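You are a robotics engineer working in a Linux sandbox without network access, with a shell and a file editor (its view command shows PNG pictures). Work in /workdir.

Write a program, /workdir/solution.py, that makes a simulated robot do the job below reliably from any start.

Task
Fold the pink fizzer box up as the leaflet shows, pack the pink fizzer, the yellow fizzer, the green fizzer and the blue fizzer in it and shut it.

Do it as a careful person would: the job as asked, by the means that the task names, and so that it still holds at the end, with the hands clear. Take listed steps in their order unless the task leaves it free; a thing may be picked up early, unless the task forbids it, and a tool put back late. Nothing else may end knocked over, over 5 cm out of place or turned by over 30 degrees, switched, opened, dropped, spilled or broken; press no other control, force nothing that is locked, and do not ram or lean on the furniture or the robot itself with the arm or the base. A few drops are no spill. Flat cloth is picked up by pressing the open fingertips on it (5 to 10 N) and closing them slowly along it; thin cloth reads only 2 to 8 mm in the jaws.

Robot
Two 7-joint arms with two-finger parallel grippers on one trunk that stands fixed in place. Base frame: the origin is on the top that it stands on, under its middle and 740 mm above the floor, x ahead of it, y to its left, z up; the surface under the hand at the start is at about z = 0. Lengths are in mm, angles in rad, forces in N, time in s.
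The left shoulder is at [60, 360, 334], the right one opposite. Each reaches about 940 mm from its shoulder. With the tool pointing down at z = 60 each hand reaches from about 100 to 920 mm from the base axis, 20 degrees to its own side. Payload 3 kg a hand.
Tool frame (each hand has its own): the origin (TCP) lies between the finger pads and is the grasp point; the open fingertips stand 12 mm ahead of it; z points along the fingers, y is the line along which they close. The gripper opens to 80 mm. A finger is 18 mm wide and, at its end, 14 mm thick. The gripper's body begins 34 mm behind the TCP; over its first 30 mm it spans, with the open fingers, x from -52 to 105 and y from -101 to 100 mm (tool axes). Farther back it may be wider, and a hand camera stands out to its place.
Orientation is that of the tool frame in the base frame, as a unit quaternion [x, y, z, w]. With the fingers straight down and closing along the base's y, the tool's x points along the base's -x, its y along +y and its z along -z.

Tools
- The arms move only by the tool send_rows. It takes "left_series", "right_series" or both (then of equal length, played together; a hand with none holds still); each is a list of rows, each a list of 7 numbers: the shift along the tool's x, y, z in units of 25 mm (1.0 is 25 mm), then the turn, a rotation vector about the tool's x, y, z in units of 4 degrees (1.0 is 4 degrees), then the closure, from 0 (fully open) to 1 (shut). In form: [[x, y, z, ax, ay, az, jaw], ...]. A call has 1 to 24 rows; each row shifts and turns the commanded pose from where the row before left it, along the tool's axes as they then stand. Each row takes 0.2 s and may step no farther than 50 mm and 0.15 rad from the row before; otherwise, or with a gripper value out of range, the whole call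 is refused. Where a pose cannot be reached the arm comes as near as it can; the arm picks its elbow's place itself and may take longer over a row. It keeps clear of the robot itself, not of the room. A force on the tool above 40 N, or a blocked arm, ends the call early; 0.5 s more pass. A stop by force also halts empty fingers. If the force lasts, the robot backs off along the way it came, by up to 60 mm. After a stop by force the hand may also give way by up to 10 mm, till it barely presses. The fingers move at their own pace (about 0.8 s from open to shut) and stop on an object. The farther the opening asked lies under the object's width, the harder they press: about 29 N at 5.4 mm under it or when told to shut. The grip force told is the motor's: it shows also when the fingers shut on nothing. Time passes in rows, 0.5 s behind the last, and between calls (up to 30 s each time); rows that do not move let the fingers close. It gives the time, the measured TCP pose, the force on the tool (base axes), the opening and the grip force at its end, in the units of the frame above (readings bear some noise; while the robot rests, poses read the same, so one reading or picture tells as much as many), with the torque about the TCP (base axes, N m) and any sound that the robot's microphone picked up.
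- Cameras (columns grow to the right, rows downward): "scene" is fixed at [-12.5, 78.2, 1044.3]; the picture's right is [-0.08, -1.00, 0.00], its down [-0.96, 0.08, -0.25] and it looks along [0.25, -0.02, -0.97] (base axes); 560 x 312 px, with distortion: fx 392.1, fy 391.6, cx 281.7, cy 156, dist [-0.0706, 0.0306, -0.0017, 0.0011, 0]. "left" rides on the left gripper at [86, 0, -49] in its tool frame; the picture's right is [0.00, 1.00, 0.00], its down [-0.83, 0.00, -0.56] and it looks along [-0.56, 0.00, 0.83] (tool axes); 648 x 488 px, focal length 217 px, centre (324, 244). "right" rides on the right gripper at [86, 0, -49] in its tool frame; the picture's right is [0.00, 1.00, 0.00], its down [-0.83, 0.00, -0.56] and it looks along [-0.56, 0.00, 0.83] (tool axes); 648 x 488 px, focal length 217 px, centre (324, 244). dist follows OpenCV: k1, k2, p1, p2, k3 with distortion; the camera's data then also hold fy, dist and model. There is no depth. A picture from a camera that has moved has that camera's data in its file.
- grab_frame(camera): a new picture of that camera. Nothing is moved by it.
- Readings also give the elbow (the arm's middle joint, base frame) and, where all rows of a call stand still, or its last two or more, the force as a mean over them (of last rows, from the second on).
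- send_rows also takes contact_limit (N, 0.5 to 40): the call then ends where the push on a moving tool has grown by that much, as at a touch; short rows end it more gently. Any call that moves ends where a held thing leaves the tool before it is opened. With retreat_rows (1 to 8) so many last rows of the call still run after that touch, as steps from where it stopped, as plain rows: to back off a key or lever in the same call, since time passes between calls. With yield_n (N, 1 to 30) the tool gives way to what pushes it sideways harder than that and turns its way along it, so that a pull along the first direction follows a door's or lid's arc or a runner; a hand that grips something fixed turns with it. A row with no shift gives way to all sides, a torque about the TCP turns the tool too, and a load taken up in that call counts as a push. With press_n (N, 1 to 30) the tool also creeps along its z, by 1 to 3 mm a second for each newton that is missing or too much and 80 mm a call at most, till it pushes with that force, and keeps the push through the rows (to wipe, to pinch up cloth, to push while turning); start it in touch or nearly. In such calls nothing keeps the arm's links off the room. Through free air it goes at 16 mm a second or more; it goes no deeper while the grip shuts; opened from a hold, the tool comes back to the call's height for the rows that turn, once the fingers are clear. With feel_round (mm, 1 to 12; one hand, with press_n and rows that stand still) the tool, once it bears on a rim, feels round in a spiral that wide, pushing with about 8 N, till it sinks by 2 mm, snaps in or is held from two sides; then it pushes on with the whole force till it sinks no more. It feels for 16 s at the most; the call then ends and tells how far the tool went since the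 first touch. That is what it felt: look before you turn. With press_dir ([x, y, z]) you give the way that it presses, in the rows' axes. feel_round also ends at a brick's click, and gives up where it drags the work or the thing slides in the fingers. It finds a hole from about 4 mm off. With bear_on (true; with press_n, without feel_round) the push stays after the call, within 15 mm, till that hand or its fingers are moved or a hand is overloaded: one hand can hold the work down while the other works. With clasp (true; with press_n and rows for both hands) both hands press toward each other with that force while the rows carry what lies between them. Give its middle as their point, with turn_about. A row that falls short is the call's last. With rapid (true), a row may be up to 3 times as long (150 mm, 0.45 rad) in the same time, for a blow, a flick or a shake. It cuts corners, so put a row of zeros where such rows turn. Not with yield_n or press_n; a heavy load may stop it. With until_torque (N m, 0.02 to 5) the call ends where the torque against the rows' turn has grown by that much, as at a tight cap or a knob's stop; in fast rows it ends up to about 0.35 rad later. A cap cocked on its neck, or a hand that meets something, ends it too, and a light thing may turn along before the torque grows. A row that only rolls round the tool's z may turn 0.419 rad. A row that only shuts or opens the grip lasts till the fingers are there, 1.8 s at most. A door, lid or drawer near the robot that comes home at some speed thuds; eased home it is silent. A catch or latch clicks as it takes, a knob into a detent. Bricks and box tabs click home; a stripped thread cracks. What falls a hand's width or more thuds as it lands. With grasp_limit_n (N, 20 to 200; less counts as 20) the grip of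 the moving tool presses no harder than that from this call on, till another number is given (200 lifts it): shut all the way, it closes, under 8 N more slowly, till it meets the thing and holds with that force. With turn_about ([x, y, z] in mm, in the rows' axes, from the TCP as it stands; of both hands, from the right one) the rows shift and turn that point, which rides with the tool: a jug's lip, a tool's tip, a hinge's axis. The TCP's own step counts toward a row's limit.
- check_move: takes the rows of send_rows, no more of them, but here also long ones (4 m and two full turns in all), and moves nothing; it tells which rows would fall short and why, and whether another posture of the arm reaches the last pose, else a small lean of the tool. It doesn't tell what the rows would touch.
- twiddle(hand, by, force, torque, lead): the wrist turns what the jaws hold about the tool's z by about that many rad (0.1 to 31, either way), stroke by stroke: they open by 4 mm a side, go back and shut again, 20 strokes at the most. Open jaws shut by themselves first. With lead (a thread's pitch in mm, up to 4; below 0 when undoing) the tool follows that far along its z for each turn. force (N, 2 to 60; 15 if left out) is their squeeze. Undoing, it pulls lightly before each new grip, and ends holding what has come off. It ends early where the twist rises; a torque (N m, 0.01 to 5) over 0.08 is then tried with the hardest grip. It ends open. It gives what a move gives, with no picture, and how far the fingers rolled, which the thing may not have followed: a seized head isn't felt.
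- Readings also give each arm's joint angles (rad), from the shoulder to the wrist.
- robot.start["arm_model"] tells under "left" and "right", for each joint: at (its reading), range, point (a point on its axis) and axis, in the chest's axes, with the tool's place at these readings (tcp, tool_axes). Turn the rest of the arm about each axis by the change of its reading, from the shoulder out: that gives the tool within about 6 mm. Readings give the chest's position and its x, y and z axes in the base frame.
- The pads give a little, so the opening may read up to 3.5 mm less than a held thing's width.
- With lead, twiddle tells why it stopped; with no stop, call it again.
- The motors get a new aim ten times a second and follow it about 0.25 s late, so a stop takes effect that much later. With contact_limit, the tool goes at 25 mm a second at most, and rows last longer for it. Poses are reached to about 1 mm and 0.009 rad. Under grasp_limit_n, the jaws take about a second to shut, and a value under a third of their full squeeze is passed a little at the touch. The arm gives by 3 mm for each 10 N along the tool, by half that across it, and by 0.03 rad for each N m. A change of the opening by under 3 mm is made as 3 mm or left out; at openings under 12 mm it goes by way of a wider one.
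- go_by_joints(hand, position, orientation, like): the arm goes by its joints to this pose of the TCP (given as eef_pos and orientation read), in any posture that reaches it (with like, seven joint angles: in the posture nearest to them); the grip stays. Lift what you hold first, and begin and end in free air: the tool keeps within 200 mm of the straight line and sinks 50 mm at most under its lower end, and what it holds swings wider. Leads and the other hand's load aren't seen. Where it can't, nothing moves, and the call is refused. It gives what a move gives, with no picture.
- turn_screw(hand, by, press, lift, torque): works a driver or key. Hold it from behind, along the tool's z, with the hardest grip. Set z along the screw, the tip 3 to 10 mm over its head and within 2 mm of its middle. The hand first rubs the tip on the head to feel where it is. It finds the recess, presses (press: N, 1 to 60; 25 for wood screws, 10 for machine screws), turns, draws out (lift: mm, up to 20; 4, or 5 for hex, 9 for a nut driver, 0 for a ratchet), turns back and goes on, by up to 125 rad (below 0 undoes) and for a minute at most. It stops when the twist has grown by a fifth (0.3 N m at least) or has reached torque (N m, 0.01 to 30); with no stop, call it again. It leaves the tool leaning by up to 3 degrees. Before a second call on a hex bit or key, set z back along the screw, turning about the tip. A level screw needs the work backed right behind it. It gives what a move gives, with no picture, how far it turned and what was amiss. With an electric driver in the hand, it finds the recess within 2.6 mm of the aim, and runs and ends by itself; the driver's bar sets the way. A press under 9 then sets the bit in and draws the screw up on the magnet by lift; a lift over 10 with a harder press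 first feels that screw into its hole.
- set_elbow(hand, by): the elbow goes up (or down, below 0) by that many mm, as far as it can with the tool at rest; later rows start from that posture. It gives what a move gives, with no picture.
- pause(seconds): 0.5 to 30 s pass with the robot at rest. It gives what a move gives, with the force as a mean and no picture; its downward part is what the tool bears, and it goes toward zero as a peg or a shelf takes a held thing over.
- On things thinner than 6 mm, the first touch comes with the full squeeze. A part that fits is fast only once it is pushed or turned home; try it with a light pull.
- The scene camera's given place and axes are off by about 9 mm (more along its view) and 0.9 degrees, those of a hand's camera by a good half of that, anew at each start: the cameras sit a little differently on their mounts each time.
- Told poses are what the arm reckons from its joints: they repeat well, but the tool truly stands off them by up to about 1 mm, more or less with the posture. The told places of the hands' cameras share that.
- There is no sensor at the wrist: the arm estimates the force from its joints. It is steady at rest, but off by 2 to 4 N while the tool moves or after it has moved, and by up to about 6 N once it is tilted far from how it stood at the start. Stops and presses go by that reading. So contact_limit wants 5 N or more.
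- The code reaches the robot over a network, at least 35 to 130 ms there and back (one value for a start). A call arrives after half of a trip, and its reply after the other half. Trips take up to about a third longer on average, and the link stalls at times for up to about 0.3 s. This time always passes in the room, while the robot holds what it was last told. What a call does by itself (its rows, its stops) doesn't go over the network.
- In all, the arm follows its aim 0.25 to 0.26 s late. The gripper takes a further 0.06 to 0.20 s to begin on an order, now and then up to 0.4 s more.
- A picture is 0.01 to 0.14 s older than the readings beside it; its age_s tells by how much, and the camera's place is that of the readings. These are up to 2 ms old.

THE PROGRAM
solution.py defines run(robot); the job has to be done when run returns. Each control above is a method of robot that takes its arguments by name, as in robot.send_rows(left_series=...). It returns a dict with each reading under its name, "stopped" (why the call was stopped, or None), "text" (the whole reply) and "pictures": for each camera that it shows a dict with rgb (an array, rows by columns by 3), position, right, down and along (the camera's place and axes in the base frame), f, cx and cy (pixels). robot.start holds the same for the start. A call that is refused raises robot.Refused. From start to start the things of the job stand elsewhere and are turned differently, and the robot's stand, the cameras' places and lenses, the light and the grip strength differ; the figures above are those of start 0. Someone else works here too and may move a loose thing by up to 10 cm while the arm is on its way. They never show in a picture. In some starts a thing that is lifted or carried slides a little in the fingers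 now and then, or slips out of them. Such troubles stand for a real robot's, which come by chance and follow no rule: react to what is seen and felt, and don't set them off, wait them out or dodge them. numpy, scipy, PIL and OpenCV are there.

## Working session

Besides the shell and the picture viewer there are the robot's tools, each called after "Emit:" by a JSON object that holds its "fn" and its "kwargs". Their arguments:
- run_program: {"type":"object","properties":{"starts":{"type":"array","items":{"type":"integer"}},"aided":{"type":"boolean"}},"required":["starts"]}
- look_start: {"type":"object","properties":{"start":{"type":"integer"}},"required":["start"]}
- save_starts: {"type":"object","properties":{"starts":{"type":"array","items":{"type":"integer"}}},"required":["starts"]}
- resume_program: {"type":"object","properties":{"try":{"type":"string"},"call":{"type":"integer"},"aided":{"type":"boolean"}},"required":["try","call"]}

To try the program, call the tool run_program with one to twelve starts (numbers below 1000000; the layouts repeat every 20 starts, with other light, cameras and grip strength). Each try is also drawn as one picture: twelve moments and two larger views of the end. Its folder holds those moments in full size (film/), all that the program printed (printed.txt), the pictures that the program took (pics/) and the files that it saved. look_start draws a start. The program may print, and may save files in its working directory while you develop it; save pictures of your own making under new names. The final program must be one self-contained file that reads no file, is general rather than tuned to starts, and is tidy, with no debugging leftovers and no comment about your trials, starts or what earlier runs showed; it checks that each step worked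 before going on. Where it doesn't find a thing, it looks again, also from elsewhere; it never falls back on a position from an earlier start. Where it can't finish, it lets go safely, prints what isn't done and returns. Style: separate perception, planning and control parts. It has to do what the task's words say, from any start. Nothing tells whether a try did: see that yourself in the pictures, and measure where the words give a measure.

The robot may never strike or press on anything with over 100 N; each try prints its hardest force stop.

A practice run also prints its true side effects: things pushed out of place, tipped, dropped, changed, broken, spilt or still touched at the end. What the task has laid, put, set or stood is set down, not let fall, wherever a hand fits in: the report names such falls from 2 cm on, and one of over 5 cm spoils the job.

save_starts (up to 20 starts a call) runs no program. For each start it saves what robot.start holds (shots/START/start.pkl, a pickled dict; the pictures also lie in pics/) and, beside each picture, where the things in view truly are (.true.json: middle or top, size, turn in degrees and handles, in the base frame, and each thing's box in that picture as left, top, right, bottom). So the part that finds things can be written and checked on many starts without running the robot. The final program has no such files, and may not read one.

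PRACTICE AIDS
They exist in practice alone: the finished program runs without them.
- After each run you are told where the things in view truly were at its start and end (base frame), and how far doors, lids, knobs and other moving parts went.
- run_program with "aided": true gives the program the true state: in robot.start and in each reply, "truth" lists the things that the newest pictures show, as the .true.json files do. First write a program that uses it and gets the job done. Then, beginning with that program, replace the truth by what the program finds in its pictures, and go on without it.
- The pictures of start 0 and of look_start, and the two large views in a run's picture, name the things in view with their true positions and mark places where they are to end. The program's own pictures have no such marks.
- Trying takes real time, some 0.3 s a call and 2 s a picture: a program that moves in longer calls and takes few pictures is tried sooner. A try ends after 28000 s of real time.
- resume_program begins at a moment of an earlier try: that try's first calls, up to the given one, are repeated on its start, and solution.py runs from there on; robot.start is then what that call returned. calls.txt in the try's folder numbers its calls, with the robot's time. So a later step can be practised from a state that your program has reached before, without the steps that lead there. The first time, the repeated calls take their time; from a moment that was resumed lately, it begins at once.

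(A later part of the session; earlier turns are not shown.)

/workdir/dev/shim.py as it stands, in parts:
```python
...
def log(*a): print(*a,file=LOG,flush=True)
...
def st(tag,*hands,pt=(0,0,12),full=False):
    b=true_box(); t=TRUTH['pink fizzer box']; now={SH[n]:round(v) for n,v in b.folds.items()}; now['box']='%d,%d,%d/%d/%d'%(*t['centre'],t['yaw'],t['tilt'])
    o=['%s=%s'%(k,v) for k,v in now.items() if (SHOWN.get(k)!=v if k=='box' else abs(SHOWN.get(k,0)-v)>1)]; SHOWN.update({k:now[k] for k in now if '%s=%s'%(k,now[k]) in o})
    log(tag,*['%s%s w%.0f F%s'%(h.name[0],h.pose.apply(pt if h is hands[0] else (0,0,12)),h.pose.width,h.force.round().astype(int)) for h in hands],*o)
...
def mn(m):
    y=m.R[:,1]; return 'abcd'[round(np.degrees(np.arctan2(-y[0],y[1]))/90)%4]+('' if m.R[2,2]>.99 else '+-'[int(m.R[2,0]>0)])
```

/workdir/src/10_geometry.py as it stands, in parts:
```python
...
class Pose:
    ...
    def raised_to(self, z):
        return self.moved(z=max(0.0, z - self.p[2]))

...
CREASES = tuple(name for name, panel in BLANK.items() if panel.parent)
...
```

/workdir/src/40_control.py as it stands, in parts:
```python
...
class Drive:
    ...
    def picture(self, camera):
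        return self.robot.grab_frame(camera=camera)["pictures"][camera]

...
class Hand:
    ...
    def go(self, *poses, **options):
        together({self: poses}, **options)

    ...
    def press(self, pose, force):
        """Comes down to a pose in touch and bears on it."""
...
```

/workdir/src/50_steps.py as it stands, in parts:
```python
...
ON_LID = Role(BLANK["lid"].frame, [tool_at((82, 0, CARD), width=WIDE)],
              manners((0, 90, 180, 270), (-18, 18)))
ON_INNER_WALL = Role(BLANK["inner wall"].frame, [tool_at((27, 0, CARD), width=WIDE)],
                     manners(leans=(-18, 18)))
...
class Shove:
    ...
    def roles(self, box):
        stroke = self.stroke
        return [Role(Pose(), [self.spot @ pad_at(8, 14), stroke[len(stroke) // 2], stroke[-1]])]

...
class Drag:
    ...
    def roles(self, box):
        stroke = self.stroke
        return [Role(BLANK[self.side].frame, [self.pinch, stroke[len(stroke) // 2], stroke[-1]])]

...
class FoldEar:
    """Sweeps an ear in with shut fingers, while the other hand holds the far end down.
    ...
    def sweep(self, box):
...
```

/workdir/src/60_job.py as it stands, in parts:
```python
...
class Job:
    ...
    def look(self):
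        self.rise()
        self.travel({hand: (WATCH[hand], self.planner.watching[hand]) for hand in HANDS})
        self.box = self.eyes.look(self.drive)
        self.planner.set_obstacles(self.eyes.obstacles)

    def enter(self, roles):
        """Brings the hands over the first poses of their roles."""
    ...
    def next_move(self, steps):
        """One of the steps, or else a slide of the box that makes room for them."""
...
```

```bash
cd /workdir && cat src/40_control.py src/60_job.py
```

```text
# ======================================================================================
# Control: the two hands, driven by poses
# ======================================================================================

STIFFNESS = 2.6     # N for each mm by which a hand is aimed into what it touches


class Halted(Trouble):
    """A move ended early."""


class Drive:
    """Turns poses in the base frame into the robot's calls and keeps its readings."""

    def __init__(self, robot):
        self.robot, self.reading, self.heard = robot, robot.start, ""
        self.aims = {hand: self.pose(hand) for hand in HANDS}

    def pose(self, hand):
        return Pose(self.reading[f"{hand}_eef_pos"],
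                    Rotation.from_quat(self.reading[f"{hand}_orientation"]).as_matrix(),
                    self.reading[f"{hand}_width"])

    def postures(self):
        return {hand: np.array(self.reading[f"{hand}_joint angles"]) for hand in HANDS}

    def picture(self, camera):
        return self.robot.grab_frame(camera=camera)["pictures"][camera]

    def move(self, paths, step=40.0, **options):
        """Takes each hand through its poses, `step` mm a row; the hands keep in step."""
        rows = {hand: [] for hand in paths}
        for goals in zip(*paths.values()):
            legs = []
            for hand, goal in zip(paths, goals):
                aim = self.aims[hand]
                self.aims[hand] = goal.opened(aim.width if goal.width is None else goal.width)
                legs.append((hand, aim.R.T @ (goal.p - aim.p),
                             Rotation.from_matrix(aim.R.T @ goal.R).as_rotvec()))
            count = int(np.ceil(max(max(np.linalg.norm(shift) / step,
                                        np.linalg.norm(spin) / 0.13, 1)
                                    for _, shift, spin in legs)))
            for hand, shift, spin in legs:
                closure = float(np.clip(1 - self.aims[hand].width / WIDE, 0, 1))
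                for i in range(count):
                    ahead = Rotation.from_rotvec(-spin * i / count).apply(shift / count)
                    rows[hand].append([*(ahead / 25).tolist(),
                                       *(np.degrees(spin) / count / 4).tolist(), closure])
        for i in range(0, max(map(len, rows.values())), 24):
            self._call(self.robot.send_rows, **options,
                       **{f"{hand}_series": series[i:i + 24] for hand, series in rows.items()})

    def by_joints(self, hand, pose, posture):
        if abs(self.postures()[hand] - posture).max() > 0.02:
            self.aims[hand] = pose.opened(self.aims[hand].width)
            self._call(self.robot.go_by_joints, hand=hand, position=pose.p.tolist(),
                       orientation=Rotation.from_matrix(pose.R).as_quat().tolist(),
                       like=posture.tolist())

    def wait(self, seconds):
        self._call(self.robot.pause, seconds=seconds)

    def _call(self, control, **arguments):
        try:
            self.reading = control(**arguments)
            self.heard += self.reading["text"]
            reason = self.reading["stopped"]
            if "out of reach" in self.reading["text"]:
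                reason = "out of reach"
        except self.robot.Refused as refusal:
            reason = f"refused: {refusal}"
        if reason:
            for hand in HANDS:
                self.aims[hand] = self.pose(hand).opened(self.aims[hand].width)
            raise Halted(reason)


@dataclass(eq=False)
class Hand:
    """A hand as a step sees it: in the frame of its role, whatever the manner in which it is held."""

    drive: Drive
    name: str
    frame: Pose
    manner: Pose

    def outward(self, pose):
        return held(self.frame @ pose, self.manner)

    def inward(self, pose):
        return held(self.frame.inverse() @ pose, self.manner.inverse())

    @property
    def aim(self):
        return self.inward(self.drive.aims[self.name])

    @property
    def pose(self):
        return self.inward(self.drive.pose(self.name))

    @property
    def force(self):
        return self.frame.R.T @ self.drive.reading[f"{self.name}_ft_force"]

    def go(self, *poses, **options):
        together({self: poses}, **options)

    def grip(self, width):
        self.go(self.aim.opened(width))

    def press(self, pose, force):
        """Comes down to a pose in touch and bears on it."""
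        self.go(pose.moved(z=14), step=25)
        idle = self.force[2]
        self.go(pose.moved(z=-0.6 * force / STIFFNESS), step=3)
        missing = force - (self.force[2] - idle)
        if missing > 0.85 * force:
            raise Trouble("the hand found nothing to bear on")
        self.go(self.aim.moved(z=-missing / STIFFNESS), step=2)


def together(paths, **options):
    drive = next(iter(paths)).drive
    drive.move({hand.name: [hand.outward(pose) for pose in poses]
                for hand, poses in paths.items()}, **options)


# ======================================================================================
# The job
# ======================================================================================

class Job:
    def __init__(self, robot):
        self.drive = Drive(robot)
        self.planner = Planner(robot.start)
        self.eyes = Eyes(robot.start)
        self.box = None

    def travel(self, goals):
        """Takes the arms through free air to `goals`, by another route where one is refused."""
        barred = []
        for _ in range(8):
            moves, gap = self.planner.route(self.drive.postures(), goals, barred)
            if gap < -8:
                self.climb(dict.fromkeys(HANDS, 30.0))
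                barred = []
                continue
            try:
                for hand, pose, posture in moves:
                    self.drive.by_joints(hand, pose, posture)
                return
            except Halted:
                barred.append(pose)
        raise Trouble("there is no clear way for the arms")

    def climb(self, rises):
        shifts = self.planner.way_up(self.drive.postures(), rises)
        paths = {hand: [self.drive.aims[hand].moved(*shifts[hand]).opened(WIDE)] for hand in HANDS}
        try:
            self.drive.move(paths, step=30)
        except Halted:
            for hand in HANDS:
                with suppress(Halted):
                    self.drive.move({hand: paths[hand]}, step=30)

    def let_go(self):
        """Opens the fingers wherever they may be pinching the card."""
        aims = self.drive.aims
        with suppress(Halted):
            self.drive.move({hand: [aim.opened(max(aim.width, 30))] for hand, aim in aims.items()})

    def rise(self):
        """Takes the hands straight up out of the box, then apart to the travel height."""
        aims = self.drive.aims
        if min(aim.p[2] for aim in aims.values()) < 70:
            with suppress(Halted):
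                self.drive.move({hand: [aims[hand].raised_to(75)] for hand in HANDS}, step=25)
        rises = {hand: max(0, TRAVEL_HEIGHT - aims[hand].p[2]) for hand in HANDS}
        if max(rises.values()) > 15:
            self.climb(rises)

    def look(self):
        self.rise()
        self.travel({hand: (WATCH[hand], self.planner.watching[hand]) for hand in HANDS})
        self.box = self.eyes.look(self.drive)
        self.planner.set_obstacles(self.eyes.obstacles)

    def enter(self, roles):
        """Brings the hands over the first poses of their roles."""
        cast = self.planner.cast(self.box.frame, roles)
        if not cast:
            raise Trouble("the arms have no room for it")
        self.travel(goals_of(cast))
        hands = [Hand(self.drive, course.hand, self.box.frame @ role.frame, course.manner)
                 for course, role in zip(cast, roles)]
        together({hand: [role.keys[0].raised_to(90)] for hand, role in zip(hands, roles)}, step=25)
        return hands

    def next_move(self, steps):
        """One of the steps, or else a slide of the box that makes room for them."""
        for spare in (1, 0):
            for step in steps:
                if self.planner.cast(self.box.frame, step.roles(self.box), spare):
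                    return step
            with suppress(Trouble):
                slides = Drag.choices(self.box) or Shove.choices()
                return plan_slide(self.planner, self.box, steps, slides, spare + 1)
        raise Trouble("no place was found where the arms have room")
```

```bash
cd /workdir && cat src/50_steps.py
```

```text
# ======================================================================================
# The steps. Each tells whether it is due, gives the hands' roles and plays them.
# Poses are in the frame of a crease: x along the flat panel, z up.
# ======================================================================================

SETTING_TIME = 9.0      # s; a fold that is held this long springs back less


def pad_at(x, z, roll=3.0, width=WIDE):
    """The outer finger's pad at a point, facing the crease."""
    return tool_at((x, 0, z), 90, 0, roll, width, (0, width / 2, TIP))


def back_at(x, z, roll=0.0, width=WIDE):
    """The inner finger's back at a point, facing the crease."""
    return tool_at((x, 0, z), 90, 0, roll, width, (0, -width / 2 - FINGER, TIP))


def flanks_at(x, z, lean=14.0, width=60.0):
    """The flanks of both fingertips at a point, facing the crease."""
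    return tool_at((x, 0, z), 0, lean, 0, width, (-9, 0, TIP - 2.5))


def finger_at(x, y, z, lean):
    """The flank of one fingertip at a point, facing the crease; the hand is off to that side."""
    return tool_at((x, y, z), 0, lean, 0, WIDE, (-9, np.sign(y) * (WIDE + FINGER) / 2, TIP - 2.5))


ON_LID = Role(BLANK["lid"].frame, [tool_at((82, 0, CARD), width=WIDE)],
              manners((0, 90, 180, 270), (-18, 18)))
ON_INNER_WALL = Role(BLANK["inner wall"].frame, [tool_at((27, 0, CARD), width=WIDE)],
                     manners(leans=(-18, 18)))


def set_down(hand, pose):
    """Comes to a pose at the table from outside the blank, without scraping."""
    over = pose.moved(z=3)
    hand.go(over.moved(x=10, z=1), over, over, pose, step=3)


def pinch_at(y, pitch=0.0, width=0.0):
    """Both pads on an upright wall."""
    return tool_at((0, y, 16), 90, pitch, 0, width)


def take_wall(hand, pinch):
    """Comes down astride a leaning wall and pinches it upright."""
    astride = pinch.moved(x=6).opened(54)
    hand.go(astride.raised_to(75), astride, step=20)
    hand.go(pinch.opened(16), pinch.opened(16))
    hand.grip(0)
    if not 0.5 < hand.pose.width < 6:
        raise Trouble("the wall is not in the fingers")


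def leave_wall(hand):
    hand.grip(24)
    hand.go(hand.aim.moved(x=6).opened(54), hand.aim.moved(x=6, z=4).opened(54), step=4)


@dataclass(eq=False)
class Shove:
    """Slides the flat blank along a way, with one pad against a spot of its edge."""

    spot: Pose
    way: np.ndarray
    title = "shoving the blank to where the arms have room"
    SPOTS = ([(125, y, 0) for y in (-55, -15, 20, 54)] + [(123, 88, 0), (123, -92, 0)]
             + [(112, 178, 0), (112, 220, 0), (0, 290, 90), (45, 290, 90), (0, -167, -90),
                (45, -170, -90), (99, -128, -90)])

    @classmethod
    def choices(cls):
        """For each spot, the way that the blank takes when it is pushed inward there."""
        centre, gyration, stride = np.array([0.0, 54.0, 0.0]), 145.0, 12.0
        shoves = []
        for x, y, azimuth in cls.SPOTS + [(-x, y, 180 - a) for x, y, a in cls.SPOTS if x]:
            spot = on_table(x, y, azimuth)
            inward = -heading(azimuth)
            lever = np.cross(spot.p - centre, inward)[2]
            advance = stride / (1 + (lever / gyration) ** 2)
            spin = np.degrees(advance * lever / gyration**2)
            middle, way = centre, []
            for yaw in spin * np.arange(1, 23):
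                middle = middle + turn(UP, yaw - spin / 2) @ inward * advance
                way.append([*(middle - turn(UP, yaw) @ centre)[:2], yaw])
            shoves.append(cls(spot, np.array(way)))
        return shoves

    @property
    def stroke(self):
        return [on_table(*place) @ self.spot @ pad_at(0, 1.0) for place in self.way]

    def roles(self, box):
        stroke = self.stroke
        return [Role(Pose(), [self.spot @ pad_at(8, 14), stroke[len(stroke) // 2], stroke[-1]])]

    def play(self, box, hand):
        hand.go(self.spot @ pad_at(8, 14), step=25)
        hand.go(self.spot @ pad_at(6, 1.0), step=3)
        hand.go(*self.stroke, step=7)
        st('  shoved', hand)  # DEV
        hand.go(self.stroke[-1] @ Pose((0, 5, -2)))


@dataclass(eq=False)
class Drag:
    """Slides the box along a way by one of its raised sides."""

    side: str
    way: np.ndarray
    title = "dragging the box to where the arms have room"

    @classmethod
    def choices(cls, box):
        sides = [f"{word} side" for word in HANDS if box.folds[f"{word} side"] > 50]
        shifts = np.array([shift for shift in itertools.product(range(-2, 3), repeat=3)
                           if np.gcd.reduce(shift) == 1])
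        shifts = shifts / np.linalg.norm(shifts, axis=1)[:, None] * (18, 18, 6)
        return [cls(side, np.outer(np.arange(1, 17), shift)) for side in sides for shift in shifts]

    @property
    def pinch(self):
        return pinch_at(25 if self.side == "right side" else -25)

    @property
    def stroke(self):
        frame = BLANK[self.side].frame
        return [frame.inverse() @ on_table(*place) @ frame @ self.pinch for place in self.way]

    def roles(self, box):
        stroke = self.stroke
        return [Role(BLANK[self.side].frame, [self.pinch, stroke[len(stroke) // 2], stroke[-1]])]

    def play(self, box, hand):
        take_wall(hand, self.pinch)
        hand.go(*[pose.moved(z=2) for pose in self.stroke], self.stroke[-1])
        st('  dragged', hand)  # DEV
        hand.frame = hand.frame @ self.stroke[-1] @ self.pinch.inverse()
        leave_wall(hand)


class FoldAgainstStop:
    """Folds an outer panel far over, while the other hand stops the blank's opposite edge.

    Nothing fits under a flat panel. So a pad is first pushed hard against its edge and
    draws it up by friction, while the other finger keeps the rest down. That leaves the
    edge high enough for the pad to get behind it and to take it round the crease.
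    """

    PUSH, BEAR = 28.0, 4.0
    STARTED, PRISE, HALFWAY = 14.0, 32.0, 52.0

    def __init__(self, name, opposite, overfold, enough):
        self.name, self.opposite, self.overfold, self.enough = name, opposite, overfold, enough
        self.length = BLANK[name].length
        self.title = f"folding the {name} up"
        self.STATIONS = {"side": [(325, -170, 185), (325, 100, 0)], "wing": [(390, 30, 163)], "flap": [(390, -30, 175)]}[name.split()[-1]]

    def due(self, box):
        folds = box.folds
        if any(folds[name] > 25 for name in CREASES if BLANK[name].parent == self.name):
            return False
        return folds[self.name] < self.STARTED or (folds[self.name] < self.enough
                                                   and folds[self.opposite] >= self.STARTED)

    def prising(self, angle, reach=0.0, level=0.0):
        """The pad against the cut edge of the panel when that is bent by `angle`."""
        roll = -np.degrees((self.length * sind(min(angle, 25)) - CARD) / (WIDE + FINGER))
        return pad_at(self.length * cosd(angle) + reach, level + self.length * sind(angle), roll)

    def folding(self, angle):
        """The pad behind the panel's edge; it is aimed deeper by what the arms give."""
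        roll = np.interp(angle, (70, 135), (5, 20))
        give = np.interp(angle, (25, 50, 125, 150), (18, 10, 7, 0))
        slope = min(90 - roll, 90) if angle < 90 - roll else angle
        x = self.length * cosd(angle) + CARD / 2 * sind(angle) - 9 * cosd(slope)
        z = self.length * sind(angle) + CARD / 2 * (1 - cosd(angle)) - 9 * sind(slope)
        return pad_at(x - give, max(z, 2.5), roll, 40)

    def stopping(self, box):
        """The other hand above its place, as a stop while prising, and while folding."""
        panel, opposite, fold = BLANK[self.name], BLANK[self.opposite], box.folds[self.opposite]
        if fold > 35:
            return [flanks_at(opposite.length * cosd(min(fold, 70)) + 14, 16),
                    flanks_at(4, 6.5, 4), flanks_at(4, 9)]
        span = np.linalg.norm(panel.frame.p - opposite.frame.p) + self.length + opposite.length
        edge = opposite.length * (cosd(fold) + 0.38 * sind(fold))
        place = back_at(edge + 2, -1.3 if fold < self.STARTED else 2, -1,
                        np.clip(2 * (275 - span), 16, WIDE))
        return [place.moved(x=14, z=14), place, place]

    def roles(self, box):
        return [Role(BLANK[self.name].frame, [self.prising(0, 12, 14), self.prising(self.PRISE),
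                                              self.folding(90), self.folding(self.overfold)]),
                Role(BLANK[self.opposite].frame, self.stopping(box),
                     manners([0] if box.folds[self.opposite] > 35 else [0, 180]), hand_gap=-40)]

    def play(self, box, worker, stop):
        above, firm, leaning = self.stopping(box)
        together({worker: [self.prising(0, 12, 14)], stop: [above]}, step=20)
        if box.folds[self.name] < 7:
            self.prise(worker, stop, firm)
        set_down(stop, leaning)
        start = max(box.folds[self.name], 12)
        end = self.overfold if box.folds[self.opposite] >= self.STARTED else self.HALFWAY
        arc = [self.folding(angle) for angle in np.arange(end, start - 3, -7)]
        worker.go(self.folding(start).moved(x=30, z=12), self.folding(start).moved(x=26), step=4)
        worker.go(*arc[::-1], step=6)
        if end == self.overfold:
            worker.drive.wait(SETTING_TIME)
        st('  fold', worker, stop, pt=(0, 20, 12))  # DEV
        worker.go(*arc[:len(arc) // 2], arc[len(arc) // 2].moved(x=15), step=12)
        stop.go(leaning.moved(z=5), leaning.moved(z=5), above)

    def prise(self, hand, stop, place):
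        for drift in (0, 2, 4):
            set_down(stop, place)
            hand.go(self.prising(0, 9 + drift, 4), self.prising(0, 8 + drift, -1.5), step=3)
            level, reach = hand.pose.apply((0, WIDE / 2, TIP))[2], -14.0
            for _ in range(6):
                hand.go(self.prising(0, reach, level - self.BEAR / STIFFNESS), step=1.5)
                if hand.force[0] > self.PUSH - 3:
                    break
                reach -= min(8.0, 2 * (self.PUSH - hand.force[0]) / STIFFNESS)
                level -= 0.7 * (self.BEAR - hand.force[2]) / STIFFNESS
            st('  push %.0f %.1f' % (reach, level), hand, pt=(0, WIDE / 2, 12))  # DEV
            hand.go(*[self.prising(angle, reach, level) for angle in np.linspace(0, 24, 14)])
            st('  up', hand, pt=(0, WIDE / 2, 12))  # DEV
            gripping = hand.force[0] > 8
            hand.go(*[self.prising(angle, reach, level) for angle in np.linspace(26, self.PRISE, 4)])
            st('  up', hand, pt=(0, WIDE / 2, 12))  # DEV
            stop.go(place.moved(z=3), step=2)
            hand.go(self.prising(self.PRISE, 8, 12), step=4)
            st('  prised')  # DEV
            if gripping:
                return
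        raise Trouble(f"the {self.name} slipped off the pad")


class FoldEar:
    """Sweeps an ear in with shut fingers, while the other hand holds the far end down.

    The fingers rub upward and toward the ear's root, which keeps its corner off the base.
    """

    STATIONS = [(335, -170, 180)]

    def __init__(self, name, hold):
        self.name, self.hold, self.title = name, hold, f"turning the {name} in"
        self.overfold, self.enough = (136, 70) if "front" in name else (143, 84)

    def due(self, box):
        return box.folds[self.name] < self.enough

    def sweep(self, box):
        ear, poses = BLANK[self.name], []
        for angle in np.linspace(-16, self.overfold, 22):
            side = box.folds[ear.parent] + np.interp(angle, (0, 20, 60), (0, 4, -2))
            radius, height = (np.interp(angle, (40, 110), ends) for ends in ((44, 35), (16, 23)))
            root = np.array([81.5 + 38 * cosd(side), 70.7, height])
            point = root + radius * heading(90 + angle) + 15 * heading(angle)
            poses.append(tool_at(point * (*np.sign(ear.crease), 1), width=0))
        return poses

    def roles(self, box):
        sweep = self.sweep(box)
        return [Role(Pose(), sweep[::7], manners((0, 90, 180, 270))), self.hold]

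    def play(self, box, worker, holder):
        holder.press(*self.hold.keys, 22)
        sweep = self.sweep(box)
        worker.go(sweep[0].raised_to(75), *sweep, step=25)
        worker.drive.wait(SETTING_TIME)
        st('  ear', worker, holder)  # DEV
        worker.go(*sweep[:10:-2])


class RaiseWall:
    """One hand lifts the box by a side, so that the other gets under the far end of a wall's strip."""

    LIFT = 28.0
    STATIONS = [(345, -150, 182)]

    def __init__(self, name, word):
        self.name, self.side, self.title = name, f"{word} side", f"raising the {name}"
        self.front, sign = name == "front wall", 1 if word == "right" else -1
        if self.front:
            self.strip, self.end, self.aside, self.run_up = 92.0, 70.0, 52 * sign, 20.0
            self.pinch = pinch_at(45 * sign, 8 * sign)
        else:
            self.strip, self.end, self.aside, self.run_up = 181.0, 95.0, -45 * sign, 46.0
            self.pinch = pinch_at(-10 * sign, -15 * sign)

    def due(self, box):
        return box.folds[self.name] < 14

    def under(self, angle):
        x, z = self.strip * cosd(angle) - 8, max(9.5, self.strip * sind(angle) - 9)
        if self.front:
            return flanks_at(x, z, 20, 10).moved(y=self.aside)
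        upright = np.interp(angle, (25, 85), (0, 1))
        return finger_at(x + 9 * upright, self.aside, z + 2 - 21 * upright, 27)

    def roles(self, box):
        return [Role(BLANK[self.name].frame,
                     [self.under(0).moved(x=self.run_up), self.under(self.end / 2), self.under(self.end)]),
                Role(BLANK[self.side].frame, [self.pinch])]

    def play(self, box, worker, holder):
        take_wall(holder, self.pinch)
        ready = self.under(0).moved(x=self.run_up)
        together({holder: [self.pinch.moved(z=self.LIFT)], worker: [ready.moved(z=12)]}, step=12)
        worker.go(ready, self.under(0), step=5)
        arc = [self.under(angle) for angle in np.linspace(np.degrees(34 / self.strip), self.end, 14)]
        together({holder: [self.pinch], worker: arc[:1]}, step=4)
        worker.go(*arc)
        if not self.front:
            worker.drive.wait(SETTING_TIME)
        st('  raised', worker, holder)  # DEV
        worker.go(*[pose.moved(x=10) for pose in arc[::-1]])
        leave_wall(holder)


class RollFront:
    """Stands the front wall up, rolls the inner wall over the ears and clicks its tabs home.

    The other hand keeps one side upright, or else the ears would stand too high.
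    """

    title = "rolling the front wall over"
    STRIP = 92.0
    STATIONS = [(360, -170, 172)]

    def __init__(self, word):
        self.side, self.sign = f"{word} side", 1 if word == "right" else -1

    def due(self, box):
        folds = box.folds
        return folds["front wall"] < 80 or folds["wall top"] + folds["inner wall"] < 160

    def raising(self, angle):
        height = CARD / 2 + self.STRIP * sind(angle)
        return back_at(self.STRIP * cosd(angle) - 2, max(14, height - 10), 20,
                       np.interp(angle, (45, 85), (0, 44)))

    @staticmethod
    def tipping(angle):
        radius = np.interp(angle, (20, 75), (41, 36))
        return back_at(-radius * sind(angle), 45 + radius * cosd(angle), 20, 44)

    @staticmethod
    def tucking(dip):
        """The outer pad on the front wall, the inner one on the inner wall."""
        radius, roll = np.interp(dip, (0, 30), (30, 37)), np.interp(dip, (0, 45), (15, 0))
        x = -7 - radius * cosd(dip) - CARD / 2 * sind(dip)
        width = (2 - x) / cosd(roll)
        return tool_at((x, 0, max(16, 44.5 - radius * sind(dip))), 90, 0, roll, width,
                       (0, -width / 2, TIP))

    PINCH, RIDGE = pinch_at(0).moved(x=-3.5), tool_at((-6, 0, HEIGHT), 90, width=0)

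    def roles(self, box):
        start = min(box.folds["front wall"], 80)
        return [Role(BLANK["front wall"].frame @ Pose((0, -52 * self.sign, 0)),
                     [self.raising(start).moved(x=16), self.tucking(15), self.tucking(45), self.PINCH],
                     manners(leans=(0, 12)) + manners([90 + 90 * self.sign], [-12])),
                Role(BLANK[self.side].frame, [pinch_at(45 * self.sign, 8 * self.sign)])]

    def play(self, box, worker, holder):
        start = min(box.folds["front wall"], 80)
        take_wall(holder, self.roles(box)[1].keys[0])
        if box.folds["wall top"] + box.folds["inner wall"] < 60:
            worker.go(self.raising(start).moved(x=16, z=10), self.raising(start).moved(x=12), step=12)
            worker.go(*[self.raising(angle) for angle in np.arange(start, 100, 4)], step=8)
            worker.go(*[self.tipping(angle) for angle in range(20, 91, 5)], step=5)
        else:
            worker.go(self.tucking(0).moved(x=8 + 43 * cosd(start), z=2), self.tucking(0), step=5)
        st('  tipped', worker, holder)  # DEV
        for dip in range(15, 91, 15):
            with suppress(Halted):
                worker.go(self.tucking(dip - 7), self.tucking(dip), step=3)
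        worker.go(self.PINCH)
        leave_wall(holder)
        self.latch(worker)

    def latch(self, hand):
        """The pads hold the tabs over their slots and rub the inner wall down."""
        hand.drive.heard = ""
        for _ in range(3):
            hand.go(self.PINCH.moved(z=-2))
            hand.grip(6.5)
            st('  tucked', hand)  # DEV
            for _ in range(5):
                if "click" not in hand.drive.heard and hand.force[2] < 26:
                    hand.go(hand.aim.moved(z=-3), step=1)
            st('  rubbed', hand)  # DEV
            hand.go(hand.pose.opened(6.5))
            hand.grip(30)
            hand.go(self.RIDGE.moved(z=14).opened(30))
            hand.grip(0)
            hand.press(self.RIDGE, 20)
            st('  pressed', hand)  # DEV
            hand.go(self.RIDGE.moved(z=14))
            if "click" in hand.drive.heard:
                return
            hand.grip(44)
            hand.go(self.PINCH.moved(x=-12).opened(44), step=10)
            hand.go(self.PINCH, step=4)
        raise Trouble("the tabs did not click home")


class Shut:
    """One hand brings the lid over from behind; the other holds the box, then tucks the flap in.

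    It is the flap, springing against the inner wall, that keeps the lid shut.
    """

    title = "shutting the lid"
    STATIONS = [(380, -100, 180)]

    def __init__(self, word):
        self.sign = 1 if word == "right" else -1

    def due(self, box):
        return box.folds["back wall"] + box.folds["lid"] < 174

    @staticmethod
    def pushing(slope):
        """A finger's back on the outside of the lid."""
        wall, radius = min(slope - 8, 90), np.interp(slope, (50, 95, 140), (130, 104, 96))
        return back_at(43 * cosd(wall) + radius * cosd(slope) + CARD / 2 * sind(slope),
                       43 * sind(wall) + radius * sind(slope) + CARD / 2 * (1 - cosd(slope)), 30)

    @staticmethod
    def cupping(gape, squeeze=0.0):
        """One pad behind the back wall, the other finger on the lid."""
        return pad_at(CARD / 2 - squeeze, 36, gape + 6.5)

    def guiding(self, x, z):
        return finger_at(x, 52 * self.sign, z, 32)

    def roles(self, box):
        slope = min(box.folds["back wall"] + box.folds["lid"], 140)
        return [Role(BLANK["back wall"].frame @ Pose((0, -52 * self.sign, 0)),
                     [self.pushing(slope - 8).moved(x=25), self.pushing(110), self.cupping(24),
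                      self.cupping(0)]),
                Role(BLANK["front wall"].frame, [self.guiding(-16, 56), self.guiding(30, 105)],
                     manners([0]), hand_gap=-60)]

    def play(self, box, closer, guide):
        slope = min(box.folds["back wall"] + box.folds["lid"], 140)
        guide.press(self.guiding(-16, 56), 16)
        st('  held', guide)  # DEV
        closer.go(*[self.pushing(angle) for angle in np.arange(slope - 8, 141, 4)], step=20)
        closer.drive.picture(closer.name)  # DEV
        st('  over', closer, guide)  # DEV
        guide.go(self.guiding(-16, 62), self.guiding(38, 64), self.guiding(38, 108), step=14)
        closer.go(self.pushing(146), self.cupping(30, -3), self.cupping(22), step=6)
        st('  cupped', closer, guide)  # DEV
        together({guide: [self.guiding(6, 100), self.guiding(-2, 78), self.guiding(-17, 69)],
                  closer: [self.cupping(22), self.cupping(22), self.cupping(21, 3)]}, step=6)
        st('  flap', closer, guide)  # DEV
        together({guide: [self.guiding(-18, 62)], closer: [self.cupping(17, 4)]}, step=2)
        st('  flap', closer, guide)  # DEV
        together({guide: [self.guiding(-18, 58)], closer: [self.cupping(11, 4)]}, step=1.5)
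        st('  flap', closer, guide)  # DEV
        together({guide: [self.guiding(10, 60)], closer: [self.cupping(10)]}, step=4)
        st('  in', closer, guide)  # DEV
        guide.go(self.guiding(10, 34), self.guiding(1.5, 34), step=8)
        for gape in (5, 0, -4):
            closer.go(self.cupping(gape, 3), step=1.5)
            st('  gape%d' % gape, closer, guide)  # DEV
        closer.drive.wait(SETTING_TIME)
        together({guide: [self.guiding(20, 40)], closer: [self.cupping(4, -8).moved(z=15)]}, step=3)
        st('  free', closer, guide)  # DEV
```

```bash
cd /workdir && for f in dev/shim.py dev/f0.py dev/f1.py dev/tail.py dev/mk dev/rs dev/lg dev/lgs dev/env.py dev/mont.py; do echo "--- $f"; cat $f; done
```

```text
--- dev/shim.py
# ---------------------------------------------------------------- development only
import pickle, time, traceback
np.set_printoptions(precision=1,suppress=True,linewidth=200)
LOG=open('log.txt','w')
def log(*a): print(*a,file=LOG,flush=True)
SH={'left side':'Ls','right side':'Rs','left front ear':'LFe','right front ear':'RFe','left back ear':'LBe','right back ear':'RBe','front wall':'fw','wall top':'wt','inner wall':'iw','back wall':'bw','lid':'lid','left lid wing':'Lw','right lid wing':'Rw','lid flap':'fl'}
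CALLS=[]; NC=[0]; TRUTH={}; LOOKS=[]; SHOWN={}
def note(r):
    for t in r.get('truth',[]): TRUTH[t['name']]=t
def true_box():
    t=TRUTH['pink fizzer box']
    return Box(*t['centre'][:2],t['yaw'],{n:TRUTH.get('pink fizzer box '+n,{}).get('now',90. if 'ear' in n and TRUTH.get('pink fizzer box front wall',{}).get('now',0)>80 else 0.) for n in CREASES})
def true_obstacles(T):
    P=[np.array([(730,y,z) for y in range(-700,700,25) for z in range(0,600,25)],float)]
    for n,t in T.items():
        if n.startswith('pink fizzer box') or 'size' not in t: continue
        a,b,h=t['size']; F=on_table(*t['centre'][:2],t['yaw']); h=t['foot_top_z'][1]
        X,Y=[v.ravel() for v in np.meshgrid(np.linspace(-a/2,a/2,int(a/15)+2),np.linspace(-b/2,b/2,41 if h>200 else int(b/15)+2))]
        P.append(F.apply(np.c_[X,Y,h*(1-abs(Y)/(b/2)) if h>200 else h+0*X]))
    c=(576,-122) if T.get('fizzer tray',{'centre':[0,0]})['centre'][1]>480 else (605,-370)
    P+=[np.array(_ring((*c,z),r)) for r,z in((105,10),(80,35),(45,50))]
    return np.vstack(P)
def st(tag,*hands,pt=(0,0,12),full=False):
    b=true_box(); t=TRUTH['pink fizzer box']; now={SH[n]:round(v) for n,v in b.folds.items()}; now['box']='%d,%d,%d/%d/%d'%(*t['centre'],t['yaw'],t['tilt'])
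    o=['%s=%s'%(k,v) for k,v in now.items() if (SHOWN.get(k)!=v if k=='box' else abs(SHOWN.get(k,0)-v)>1)]; SHOWN.update({k:now[k] for k in now if '%s=%s'%(k,now[k]) in o})
    log(tag,*['%s%s w%.0f F%s'%(h.name[0],h.pose.apply(pt if h is hands[0] else (0,0,12)),h.pose.width,h.force.round().astype(int)) for h in hands],*o)
_call=Drive._call
def call(s,control,**kw):
    NC[0]+=1
    try: _call(s,control,**kw)
    except Halted as e: log('   HALT n=%d'%NC[0],str(e)[:90]); raise
    finally:
        note(s.reading); CALLS.append((('rows' if 'left_series' in kw or 'right_series' in kw else 'other'),kw,s.postures(),{h:(s.pose(h).p,s.pose(h).R) for h in HANDS}))
        for l in s.reading.get('text','').split('\n'):
            if not l.startswith(('left_','right_','chest','time_s','left joints','right joints','stops so','stopped in')): log('   !',l.replace(' out of reach, approached as far as the arm can','')[:130])
Drive._call=call
def picture(s,c):
    NC[0]+=1; r=s.robot.grab_frame(camera=c); note(r); return r['pictures'][c]
Drive.picture=picture
class TrueEyes:
    def __init__(s,start): note(start)
    def look(s,drive):
        pics={c:{k:v for k,v in drive.picture(c).items() if k!='rgb'} for c in HANDS}
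        LOOKS.append(dict(pics=pics,truth=dict(TRUTH),reading={k:v for k,v in drive.reading.items() if k not in('pictures','truth','text')})); pickle.dump(LOOKS,open('looks.pkl','wb'))
        s.obstacles=true_obstacles(TRUTH); st('look t=%.0f n=%d'%(drive.reading['time_s'],NC[0]),full=True)
        return true_box()
if 'Eyes' not in globals(): Eyes=TrueEyes
def jq(job):
    q=job.drive.postures(); A=job.planner.arms; S={h:A[h].spheres(q[h]) for h in HANDS}
    log('   gap %.0f'%arm_gaps(*S.values()),*['%s m%.2f room %.0f'%(h[0],A[h].margin(q[h]),job.planner.clearance(S[h])) for h in HANDS])
def mn(m):
    y=m.R[:,1]; return 'abcd'[round(np.degrees(np.arctan2(-y[0],y[1]))/90)%4]+('' if m.R[2,2]>.99 else '+-'[int(m.R[2,0]>0)])
--- dev/f0.py
def do(job,all_,n=2):
    m=16
    while steps:=[s for s in all_ if s.due(job.box)]:
        if not n or not m: return False
        t=time.time(); step=job.next_move(steps); n-=step in steps; m-=1
        log('==',step.title,'%.1fs'%(time.time()-t),step.way[-1] if hasattr(step,'way') else '')
        try:
            hands=job.enter(step.roles(job.box)); log('   cast',*[h.name[0]+mn(h.manner) for h in hands]); jq(job)
            step.play(job.box,*hands)
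        except Trouble as e: log('   TROUBLE',str(e)[:40]); job.let_go()
        job.look()
    return True
--- dev/f1.py
def stages():
    F=FoldAgainstStop
    return [[F('right side','left side',148,74),F('left side','right side',148,74)],[FoldEar(e,h) for e in CREASES if 'ear' in e for h in(ON_INNER_WALL,ON_LID)['front' in e:]],[RaiseWall('front wall',w) for w in HANDS],[RollFront('left'),RollFront('right')],
      [F('right lid wing','left lid wing',161,87),F('left lid wing','right lid wing',161,87),F('lid flap','front wall',96,35)],[RaiseWall('back wall',w) for w in HANDS],[Shut(w) for w in HANDS]]
def run(robot):
    job=Job(robot); job.look()
    for s in stages()[:UPTO]:
        if not do(job,s,1 if isinstance(s[0],Shut) else len(s)+3): break
UPTO=7
--- dev/tail.py
_run=run
def run(robot):
    try: _run(robot)
    except Exception: log(''.join(traceback.format_exc().splitlines(True)[-5:]))
    pickle.dump(CALLS,open('calls.pkl','wb'))
--- dev/mk
cat src/[1-6]*.py dev/shim.py dev/f0.py dev/$1.py dev/tail.py > solution.py; python3 -m py_compile solution.py
--- dev/rs
# usage: sh dev/rs <file> <try> <call>: builds solution.py with the truth known at that moment
sh dev/mk $1; python3 - $2 $3 >> solution.py <<'P'
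import pickle,sys,glob
d=glob.glob('runs/%s*'%sys.argv[1])[0]; t=[float(l.split()[1]) for l in open(d+'/calls.txt') if l.split()[0]==sys.argv[2]][0]
L=min(pickle.load(open(d+'/looks.pkl','rb')),key=lambda l:abs(l['reading']['time_s']-t))
print('TRUTH.update(%r)'%L['truth'])
P
--- dev/lg
cut -c1-220 $(ls -d runs/* | tail -1)/log.txt
--- dev/lgs
n=$(ls -d runs/* | tail -1 | cut -c6-8); for d in runs/${n}_*; do echo "#### $d"; grep -v -E "^   (gap|slide)|${1:-XXXX}" $d/log.txt | cut -c1-170; done
--- dev/env.py
import glob,sys,os,pickle
os.environ['OPENBLAS_NUM_THREADS']='1'
os.chdir('/workdir'); sys.path.insert(0,'dev')
exec(compile(''.join(open(f).read() for f in sorted(glob.glob('src/[1-6]*.py')))+open('dev/shim.py').read().replace("open('log.txt','w')","sys.stdout"),'solution.py','exec'))
from lay import layout
def start(s): return pickle.load(open(f'shots/{s}/start.pkl','rb'))
def world(s):
    T=layout(s); P=Planner(start(s)); P.set_obstacles(true_obstacles(T)); t=T['pink fizzer box']
    return P,Box(*t['centre'][:2],t['yaw'])
class W:
    def __init__(s,st,f={}): s.st,s.f=st if isinstance(st,list) else [st],f
    def ok(s,P,b):
        b=b.folded(s.f); return any(P.cast(b.frame,t.roles(b),SP[0]) for t in s.st)
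def fmap(P,b,steps,fds,xs=range(480,239,-30),ys=range(90,-241,-30)):
    from multiprocessing import Pool
    global _cell
    FL=Floor(P.obstacles.data,b)
    def _cell(a):
        c=replace(b,x=a[0],y=a[2],yaw=a[1]+90)
        return '.' if FL.room[FL.cells(c.place)]<15 else '%x'%sum(2**i for i,s in enumerate(steps) if s.ok(P,c))
    with Pool(2) as p:
        for x in xs: print(x,*[''.join(p.map(_cell,[(x,fd,y) for y in ys])) for fd in fds])
def desc(c):
    return '--' if not c else '%s%s,%s/%d'%(c[0].hand[0],mn(c[0].manner),mn(c[1].manner),arm_gaps(c[0].spheres[2:],c[1].spheres[2:]).min())
def explain(P,b,roles): return [[len(P.courses(h,[b.frame@r.frame@k for k in r.keys],r.manners)) for h in HANDS] for r in roles]
SP=[2]
--- dev/mont.py
import sys,cv2,numpy as np,glob,os
def mont(files,cols=3,w=560,out='w/a.png',flip=True):
    ims=[]
    for f in files:
        m=cv2.imread(f)
        if flip and ('left' in os.path.basename(f) or 'right' in os.path.basename(f)): m=m[::-1,::-1].copy()
        m=cv2.resize(m,(w,int(m.shape[0]*w/m.shape[1])),interpolation=cv2.INTER_AREA if w<m.shape[1] else cv2.INTER_CUBIC)
        cv2.putText(m,os.path.basename(f)[:-4],(4,16),0,0.5,(0,255,255),1); ims.append(m)
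    rows=[]
    for i in range(0,len(ims),cols):
        r=ims[i:i+cols]; h=max(m.shape[0] for m in r)
        r=[np.pad(m,((0,h-m.shape[0]),(0,0),(0,0))) for m in r]+[np.zeros((h,w,3),np.uint8)]*(cols-len(r))
        rows.append(np.hstack(r))
    cv2.imwrite(out,np.vstack(rows))
if __name__=='__main__':
    mont(sys.argv[3:],int(sys.argv[1]),int(sys.argv[2]))
```

```bash
cd /workdir && cat > dev/f2.py <<'E'
def run(robot):
    job=Job(robot); job.look()
    steps=[FoldEar(e,h) for e in CREASES if 'ear' in e for h in(ON_INNER_WALL,ON_LID)['front' in e:]]
    step=job.next_move(steps); log(step.title); box=job.box
    worker,holder=job.enter(step.roles(box)); log('   cast',*[h.name[0]+mn(h.manner) for h in (worker,holder)])
    holder.press(*step.hold.keys,22); sweep=step.sweep(box)
    worker.go(sweep[0].raised_to(75),sweep[0],step=25); st('down',worker,holder)
    for i,p in enumerate(sweep[1:13]):
        worker.go(p); st('s%d'%i,worker,holder)
        if i in(4,6,8): job.drive.picture(worker.name); job.drive.picture(holder.name)
E
sh dev/rs f2 090_start7 100
```

```text
(no output)
```

Emit:
{"fn": "resume_program", "kwargs": {"try": "090_start7", "call": 100, "aided": true}}

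```text
start 7: the program ran to its end; ended at 223 s after 27 calls; force stops 0; side effects: fizzer box lid is still touched; fizzer box right front ear is still touched; picture: runs/097_start7/film.png
truly, at the start (base frame, mm): pink fizzer box middle [337.0, -164.0, 2.0], turned 172.0 degrees; pink fizzer middle [327.0, 349.0, 13.0], turned -83.0 degrees; pink fizzer box inside top [336.0, -165.0, 3.0], turned 172.0 degrees; yellow fizzer middle [336.0, 273.0, 13.0], turned -83.0 degrees; green fizzer middle [402.0, 358.0, 13.0], turned -83.0 degrees; blue fizzer middle [411.0, 282.0, 13.0], turned -83.0 degrees; fizzer box leaflet middle [572.0, 154.0, 133.0], turned -90.0 degrees; pink fizzer box left front ear middle [452.0, -81.0, 2.0], turned to -0.0 degrees (shut 90.0, open 0.0); fizzer tray middle [369.0, 315.0, 6.0], turned -83.0 degrees; pink fizzer box left side middle [439.0, -178.0, 2.0], turned to 0.0 degrees (shut 90.0, open 0.0); pink fizzer box wall top middle [353.0, -44.0, 2.0], turned to -0.0 degrees (shut 90.0, open 0.0); pink fizzer box inner wall middle [356.0, -20.0, 2.0], turned to 0.0 degrees (shut 90.0, open 0.0); pink fizzer box front wall middle [350.0, -69.0, 2.0], turned to -0.0 degrees (shut 90.0, open 0.0); pink fizzer box left back ear middle [426.0, -272.0, 2.0], turned to 0.0 degrees (shut 90.0, open 0.0); pink fizzer box back wall middle [324.0, -259.0, 2.0], turned to -0.0 degrees (shut 90.0, open 0.0); pink fizzer box right front ear middle [248.0, -53.0, 2.0], turned to -0.0 degrees (shut 90.0, open 0.0)
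truly, at the end (base frame, mm): pink fizzer box middle [332.0, -180.0, 5.0], turned 178.0 degrees; pink fizzer box right front ear middle [277.0, -88.0, 25.0], turned to 42.1 degrees (shut 90.0, open 0.0); pink fizzer box lid middle [324.0, -366.0, 1.0], turned to 0.1 degrees (shut 90.0, open 0.0); pink fizzer box front wall middle [336.0, -85.0, 5.0], turned to -10.9 degrees (shut 90.0, open 0.0); pink fizzer box wall top middle [337.0, -60.0, 2.0], turned to 5.6 degrees (shut 90.0, open 0.0); pink fizzer box lid flap middle [320.0, -452.0, 2.0], turned to 0.2 degrees (shut 90.0, open 0.0); pink fizzer box inner wall middle [338.0, -36.0, 2.0], turned to 2.9 degrees (shut 90.0, open 0.0); pink fizzer box left lid wing middle [417.0, -373.0, 2.0], turned to 0.3 degrees (shut 90.0, open 0.0); pink fizzer box right lid wing middle [231.0, -365.0, 2.0], turned to 0.1 degrees (shut 90.0, open 0.0); pink fizzer box back wall middle [328.0, -276.0, 2.0], turned to 2.4 degrees (shut 90.0, open 0.0); pink fizzer box right side middle [255.0, -178.0, 26.0], turned to 103.7 degrees (shut 90.0, open 0.0); pink fizzer box left back ear middle [412.0, -280.0, 22.0], turned to -1.2 degrees (shut 90.0, open 0.0); pink fizzer box right back ear middle [251.0, -273.0, 21.0], turned to -0.7 degrees (shut 90.0, open 0.0); pink fizzer box left front ear middle [420.0, -87.0, 30.0], turned to -1.2 degrees (shut 90.0, open 0.0); pink fizzer box left side middle [415.0, -185.0, 26.0], turned to 83.8 degrees (shut 90.0, open 0.0); purple t-shirt middle [576.0, -422.0, 31.0], its own corners (two of the hem, then the upper outer ends) [[544.0, -433.0, 9.0], [570.0, -440.0, 1.0], [634.0, -508.0, 1.0], [549.0, -322.0, 2.0]], the middle of its top edge [620.0, -405.0, 2.0], 21% lying open
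truly, parts that move: pink fizzer box left front ear turns from 90 (shut) to 0 (open) degrees: -0 at the start, -11.1 to -0 on the way, -1.2 at the end; pink fizzer box left side turns from 90 (shut) to 0 (open) degrees: 0 at the start, 0 to 141.5 on the way, 83.8 at the end; pink fizzer box wall top turns from 90 (shut) to 0 (open) degrees: -0 at the start, -0 to 5.6 on the way, 5.6 at the end; pink fizzer box inner wall turns from 90 (shut) to 0 (open) degrees: 0 at the start, 0 to 2.9 on the way, 2.9 at the end; pink fizzer box front wall turns from 90 (shut) to 0 (open) degrees: -0 at the start, -10.9 to 0.3 on the way, -10.9 at the end; pink fizzer box left back ear turns from 90 (shut) to 0 (open) degrees: 0 at the start, -11.4 to 0 on the way, -1.2 at the end; pink fizzer box back wall turns from 90 (shut) to 0 (open) degrees: -0 at the start, -0.1 to 2.4 on the way, 2.4 at the end; pink fizzer box right front ear turns from 90 (shut) to 0 (open) degrees: -0 at the start, -0.6 to 42.1 on the way, 42.1 at the end
```

```bash
cd /workdir && sh dev/lg; ls $(ls -d runs/* | tail -1)/pics
```

```text
look t=200 n=2 Rs=80 Ls=84 box=325,-176,2/179/0
turning the right front ear in
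   cast lc rb+
down l[ 114.4 -109.4   15.3] w0 F[-2  1  1] r[81.7 -0.5  3.5] w80 F[-3 -4 20]
s0 l[ 110.2 -111.4   15.5] w0 F[-2  1  1] r[81.7 -0.5  3.5] w80 F[-2 -4 20]
s1 l[ 104.2 -114.5   15.4] w0 F[-1  1  2] r[81.7 -0.5  3.5] w80 F[-3 -3 19]
s2 l[  98.5 -115.8   15.5] w0 F[-1  1  2] r[81.7 -0.5  3.5] w80 F[-3 -3 20] RFe=2
s3 l[  91.3 -116.9   16. ] w0 F[0 1 1] r[81.7 -0.4  3.5] w80 F[-2 -4 20] Rs=86 RFe=8
s4 l[  84.5 -117.    15.8] w0 F[0 1 0] r[81.7 -0.4  3.5] w80 F[-2 -3 20] Rs=93 RFe=12
s5 l[  79.4 -116.4   15.6] w0 F[0 0 0] r[81.7 -0.4  3.5] w80 F[-2 -4 19] Rs=96 RFe=18
s6 l[  74.9 -115.5   16. ] w0 F[0 0 1] r[81.7 -0.3  3.5] w80 F[-2 -3 19] fw=-2 Rs=98 RFe=24 box=326,-176,2/179/0
s7 l[  71.1 -114.4   16.3] w0 F[ 1 -4  3] r[81.7  0.1  3.6] w80 F[-2 -2 19] wt=2 Rs=100 RFe=27 box=327,-176,2/178/1
s8 l[  67.6 -112.2   16.8] w0 F[ 2 -7  4] r[82.   0.4  3.6] w80 F[-1 -1 18] fw=-5 RFe=32 box=328,-176,3/178/1
s9 l[  63.9 -109.6   17.9] w0 F[  3 -11   5] r[83.   1.2  3.6] w80 F[ 2  0 18] fw=-7 wt=4 iw=2 bw=2 Rs=102 RFe=36 box=329,-177,4/178/2
s10 l[  60.6 -106.8   18.7] w0 F[  4 -15   8] r[84.1  1.6  3.6] w80 F[ 4  1 17] fw=-9 RFe=40 box=330,-178,4/178/2
s11 l[  58.  -104.1   19.6] w0 F[  4 -20   8] r[85.   2.6  3.7] w80 F[ 7  3 16] fw=-11 wt=6 Rs=104 RFe=42 box=332,-180,5/178/3
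127_right.json
127_right.png
128_left.json
128_left.png
129_right.json
129_right.png
143_left.json
143_left.png
144_right.json
144_right.png
147_left.json
147_left.png
149_right.json
149_right.png
152_left.json
152_left.png
153_right.json
153_right.png
```

```bash
cd /workdir && d=$(ls -d runs/* | tail -1); python3 - <<E
import cv2,numpy as np
ims=[]
for n in ('147_left','152_left'):
    m=cv2.imread('$d/pics/%s.png'%n)[150:420,190:460]
    ims.append(cv2.resize(m,None,fx=2.6,fy=2.6,interpolation=cv2.INTER_CUBIC))
cv2.imwrite('w/a.png',np.hstack(ims))
E
```

```text
(no output)
```

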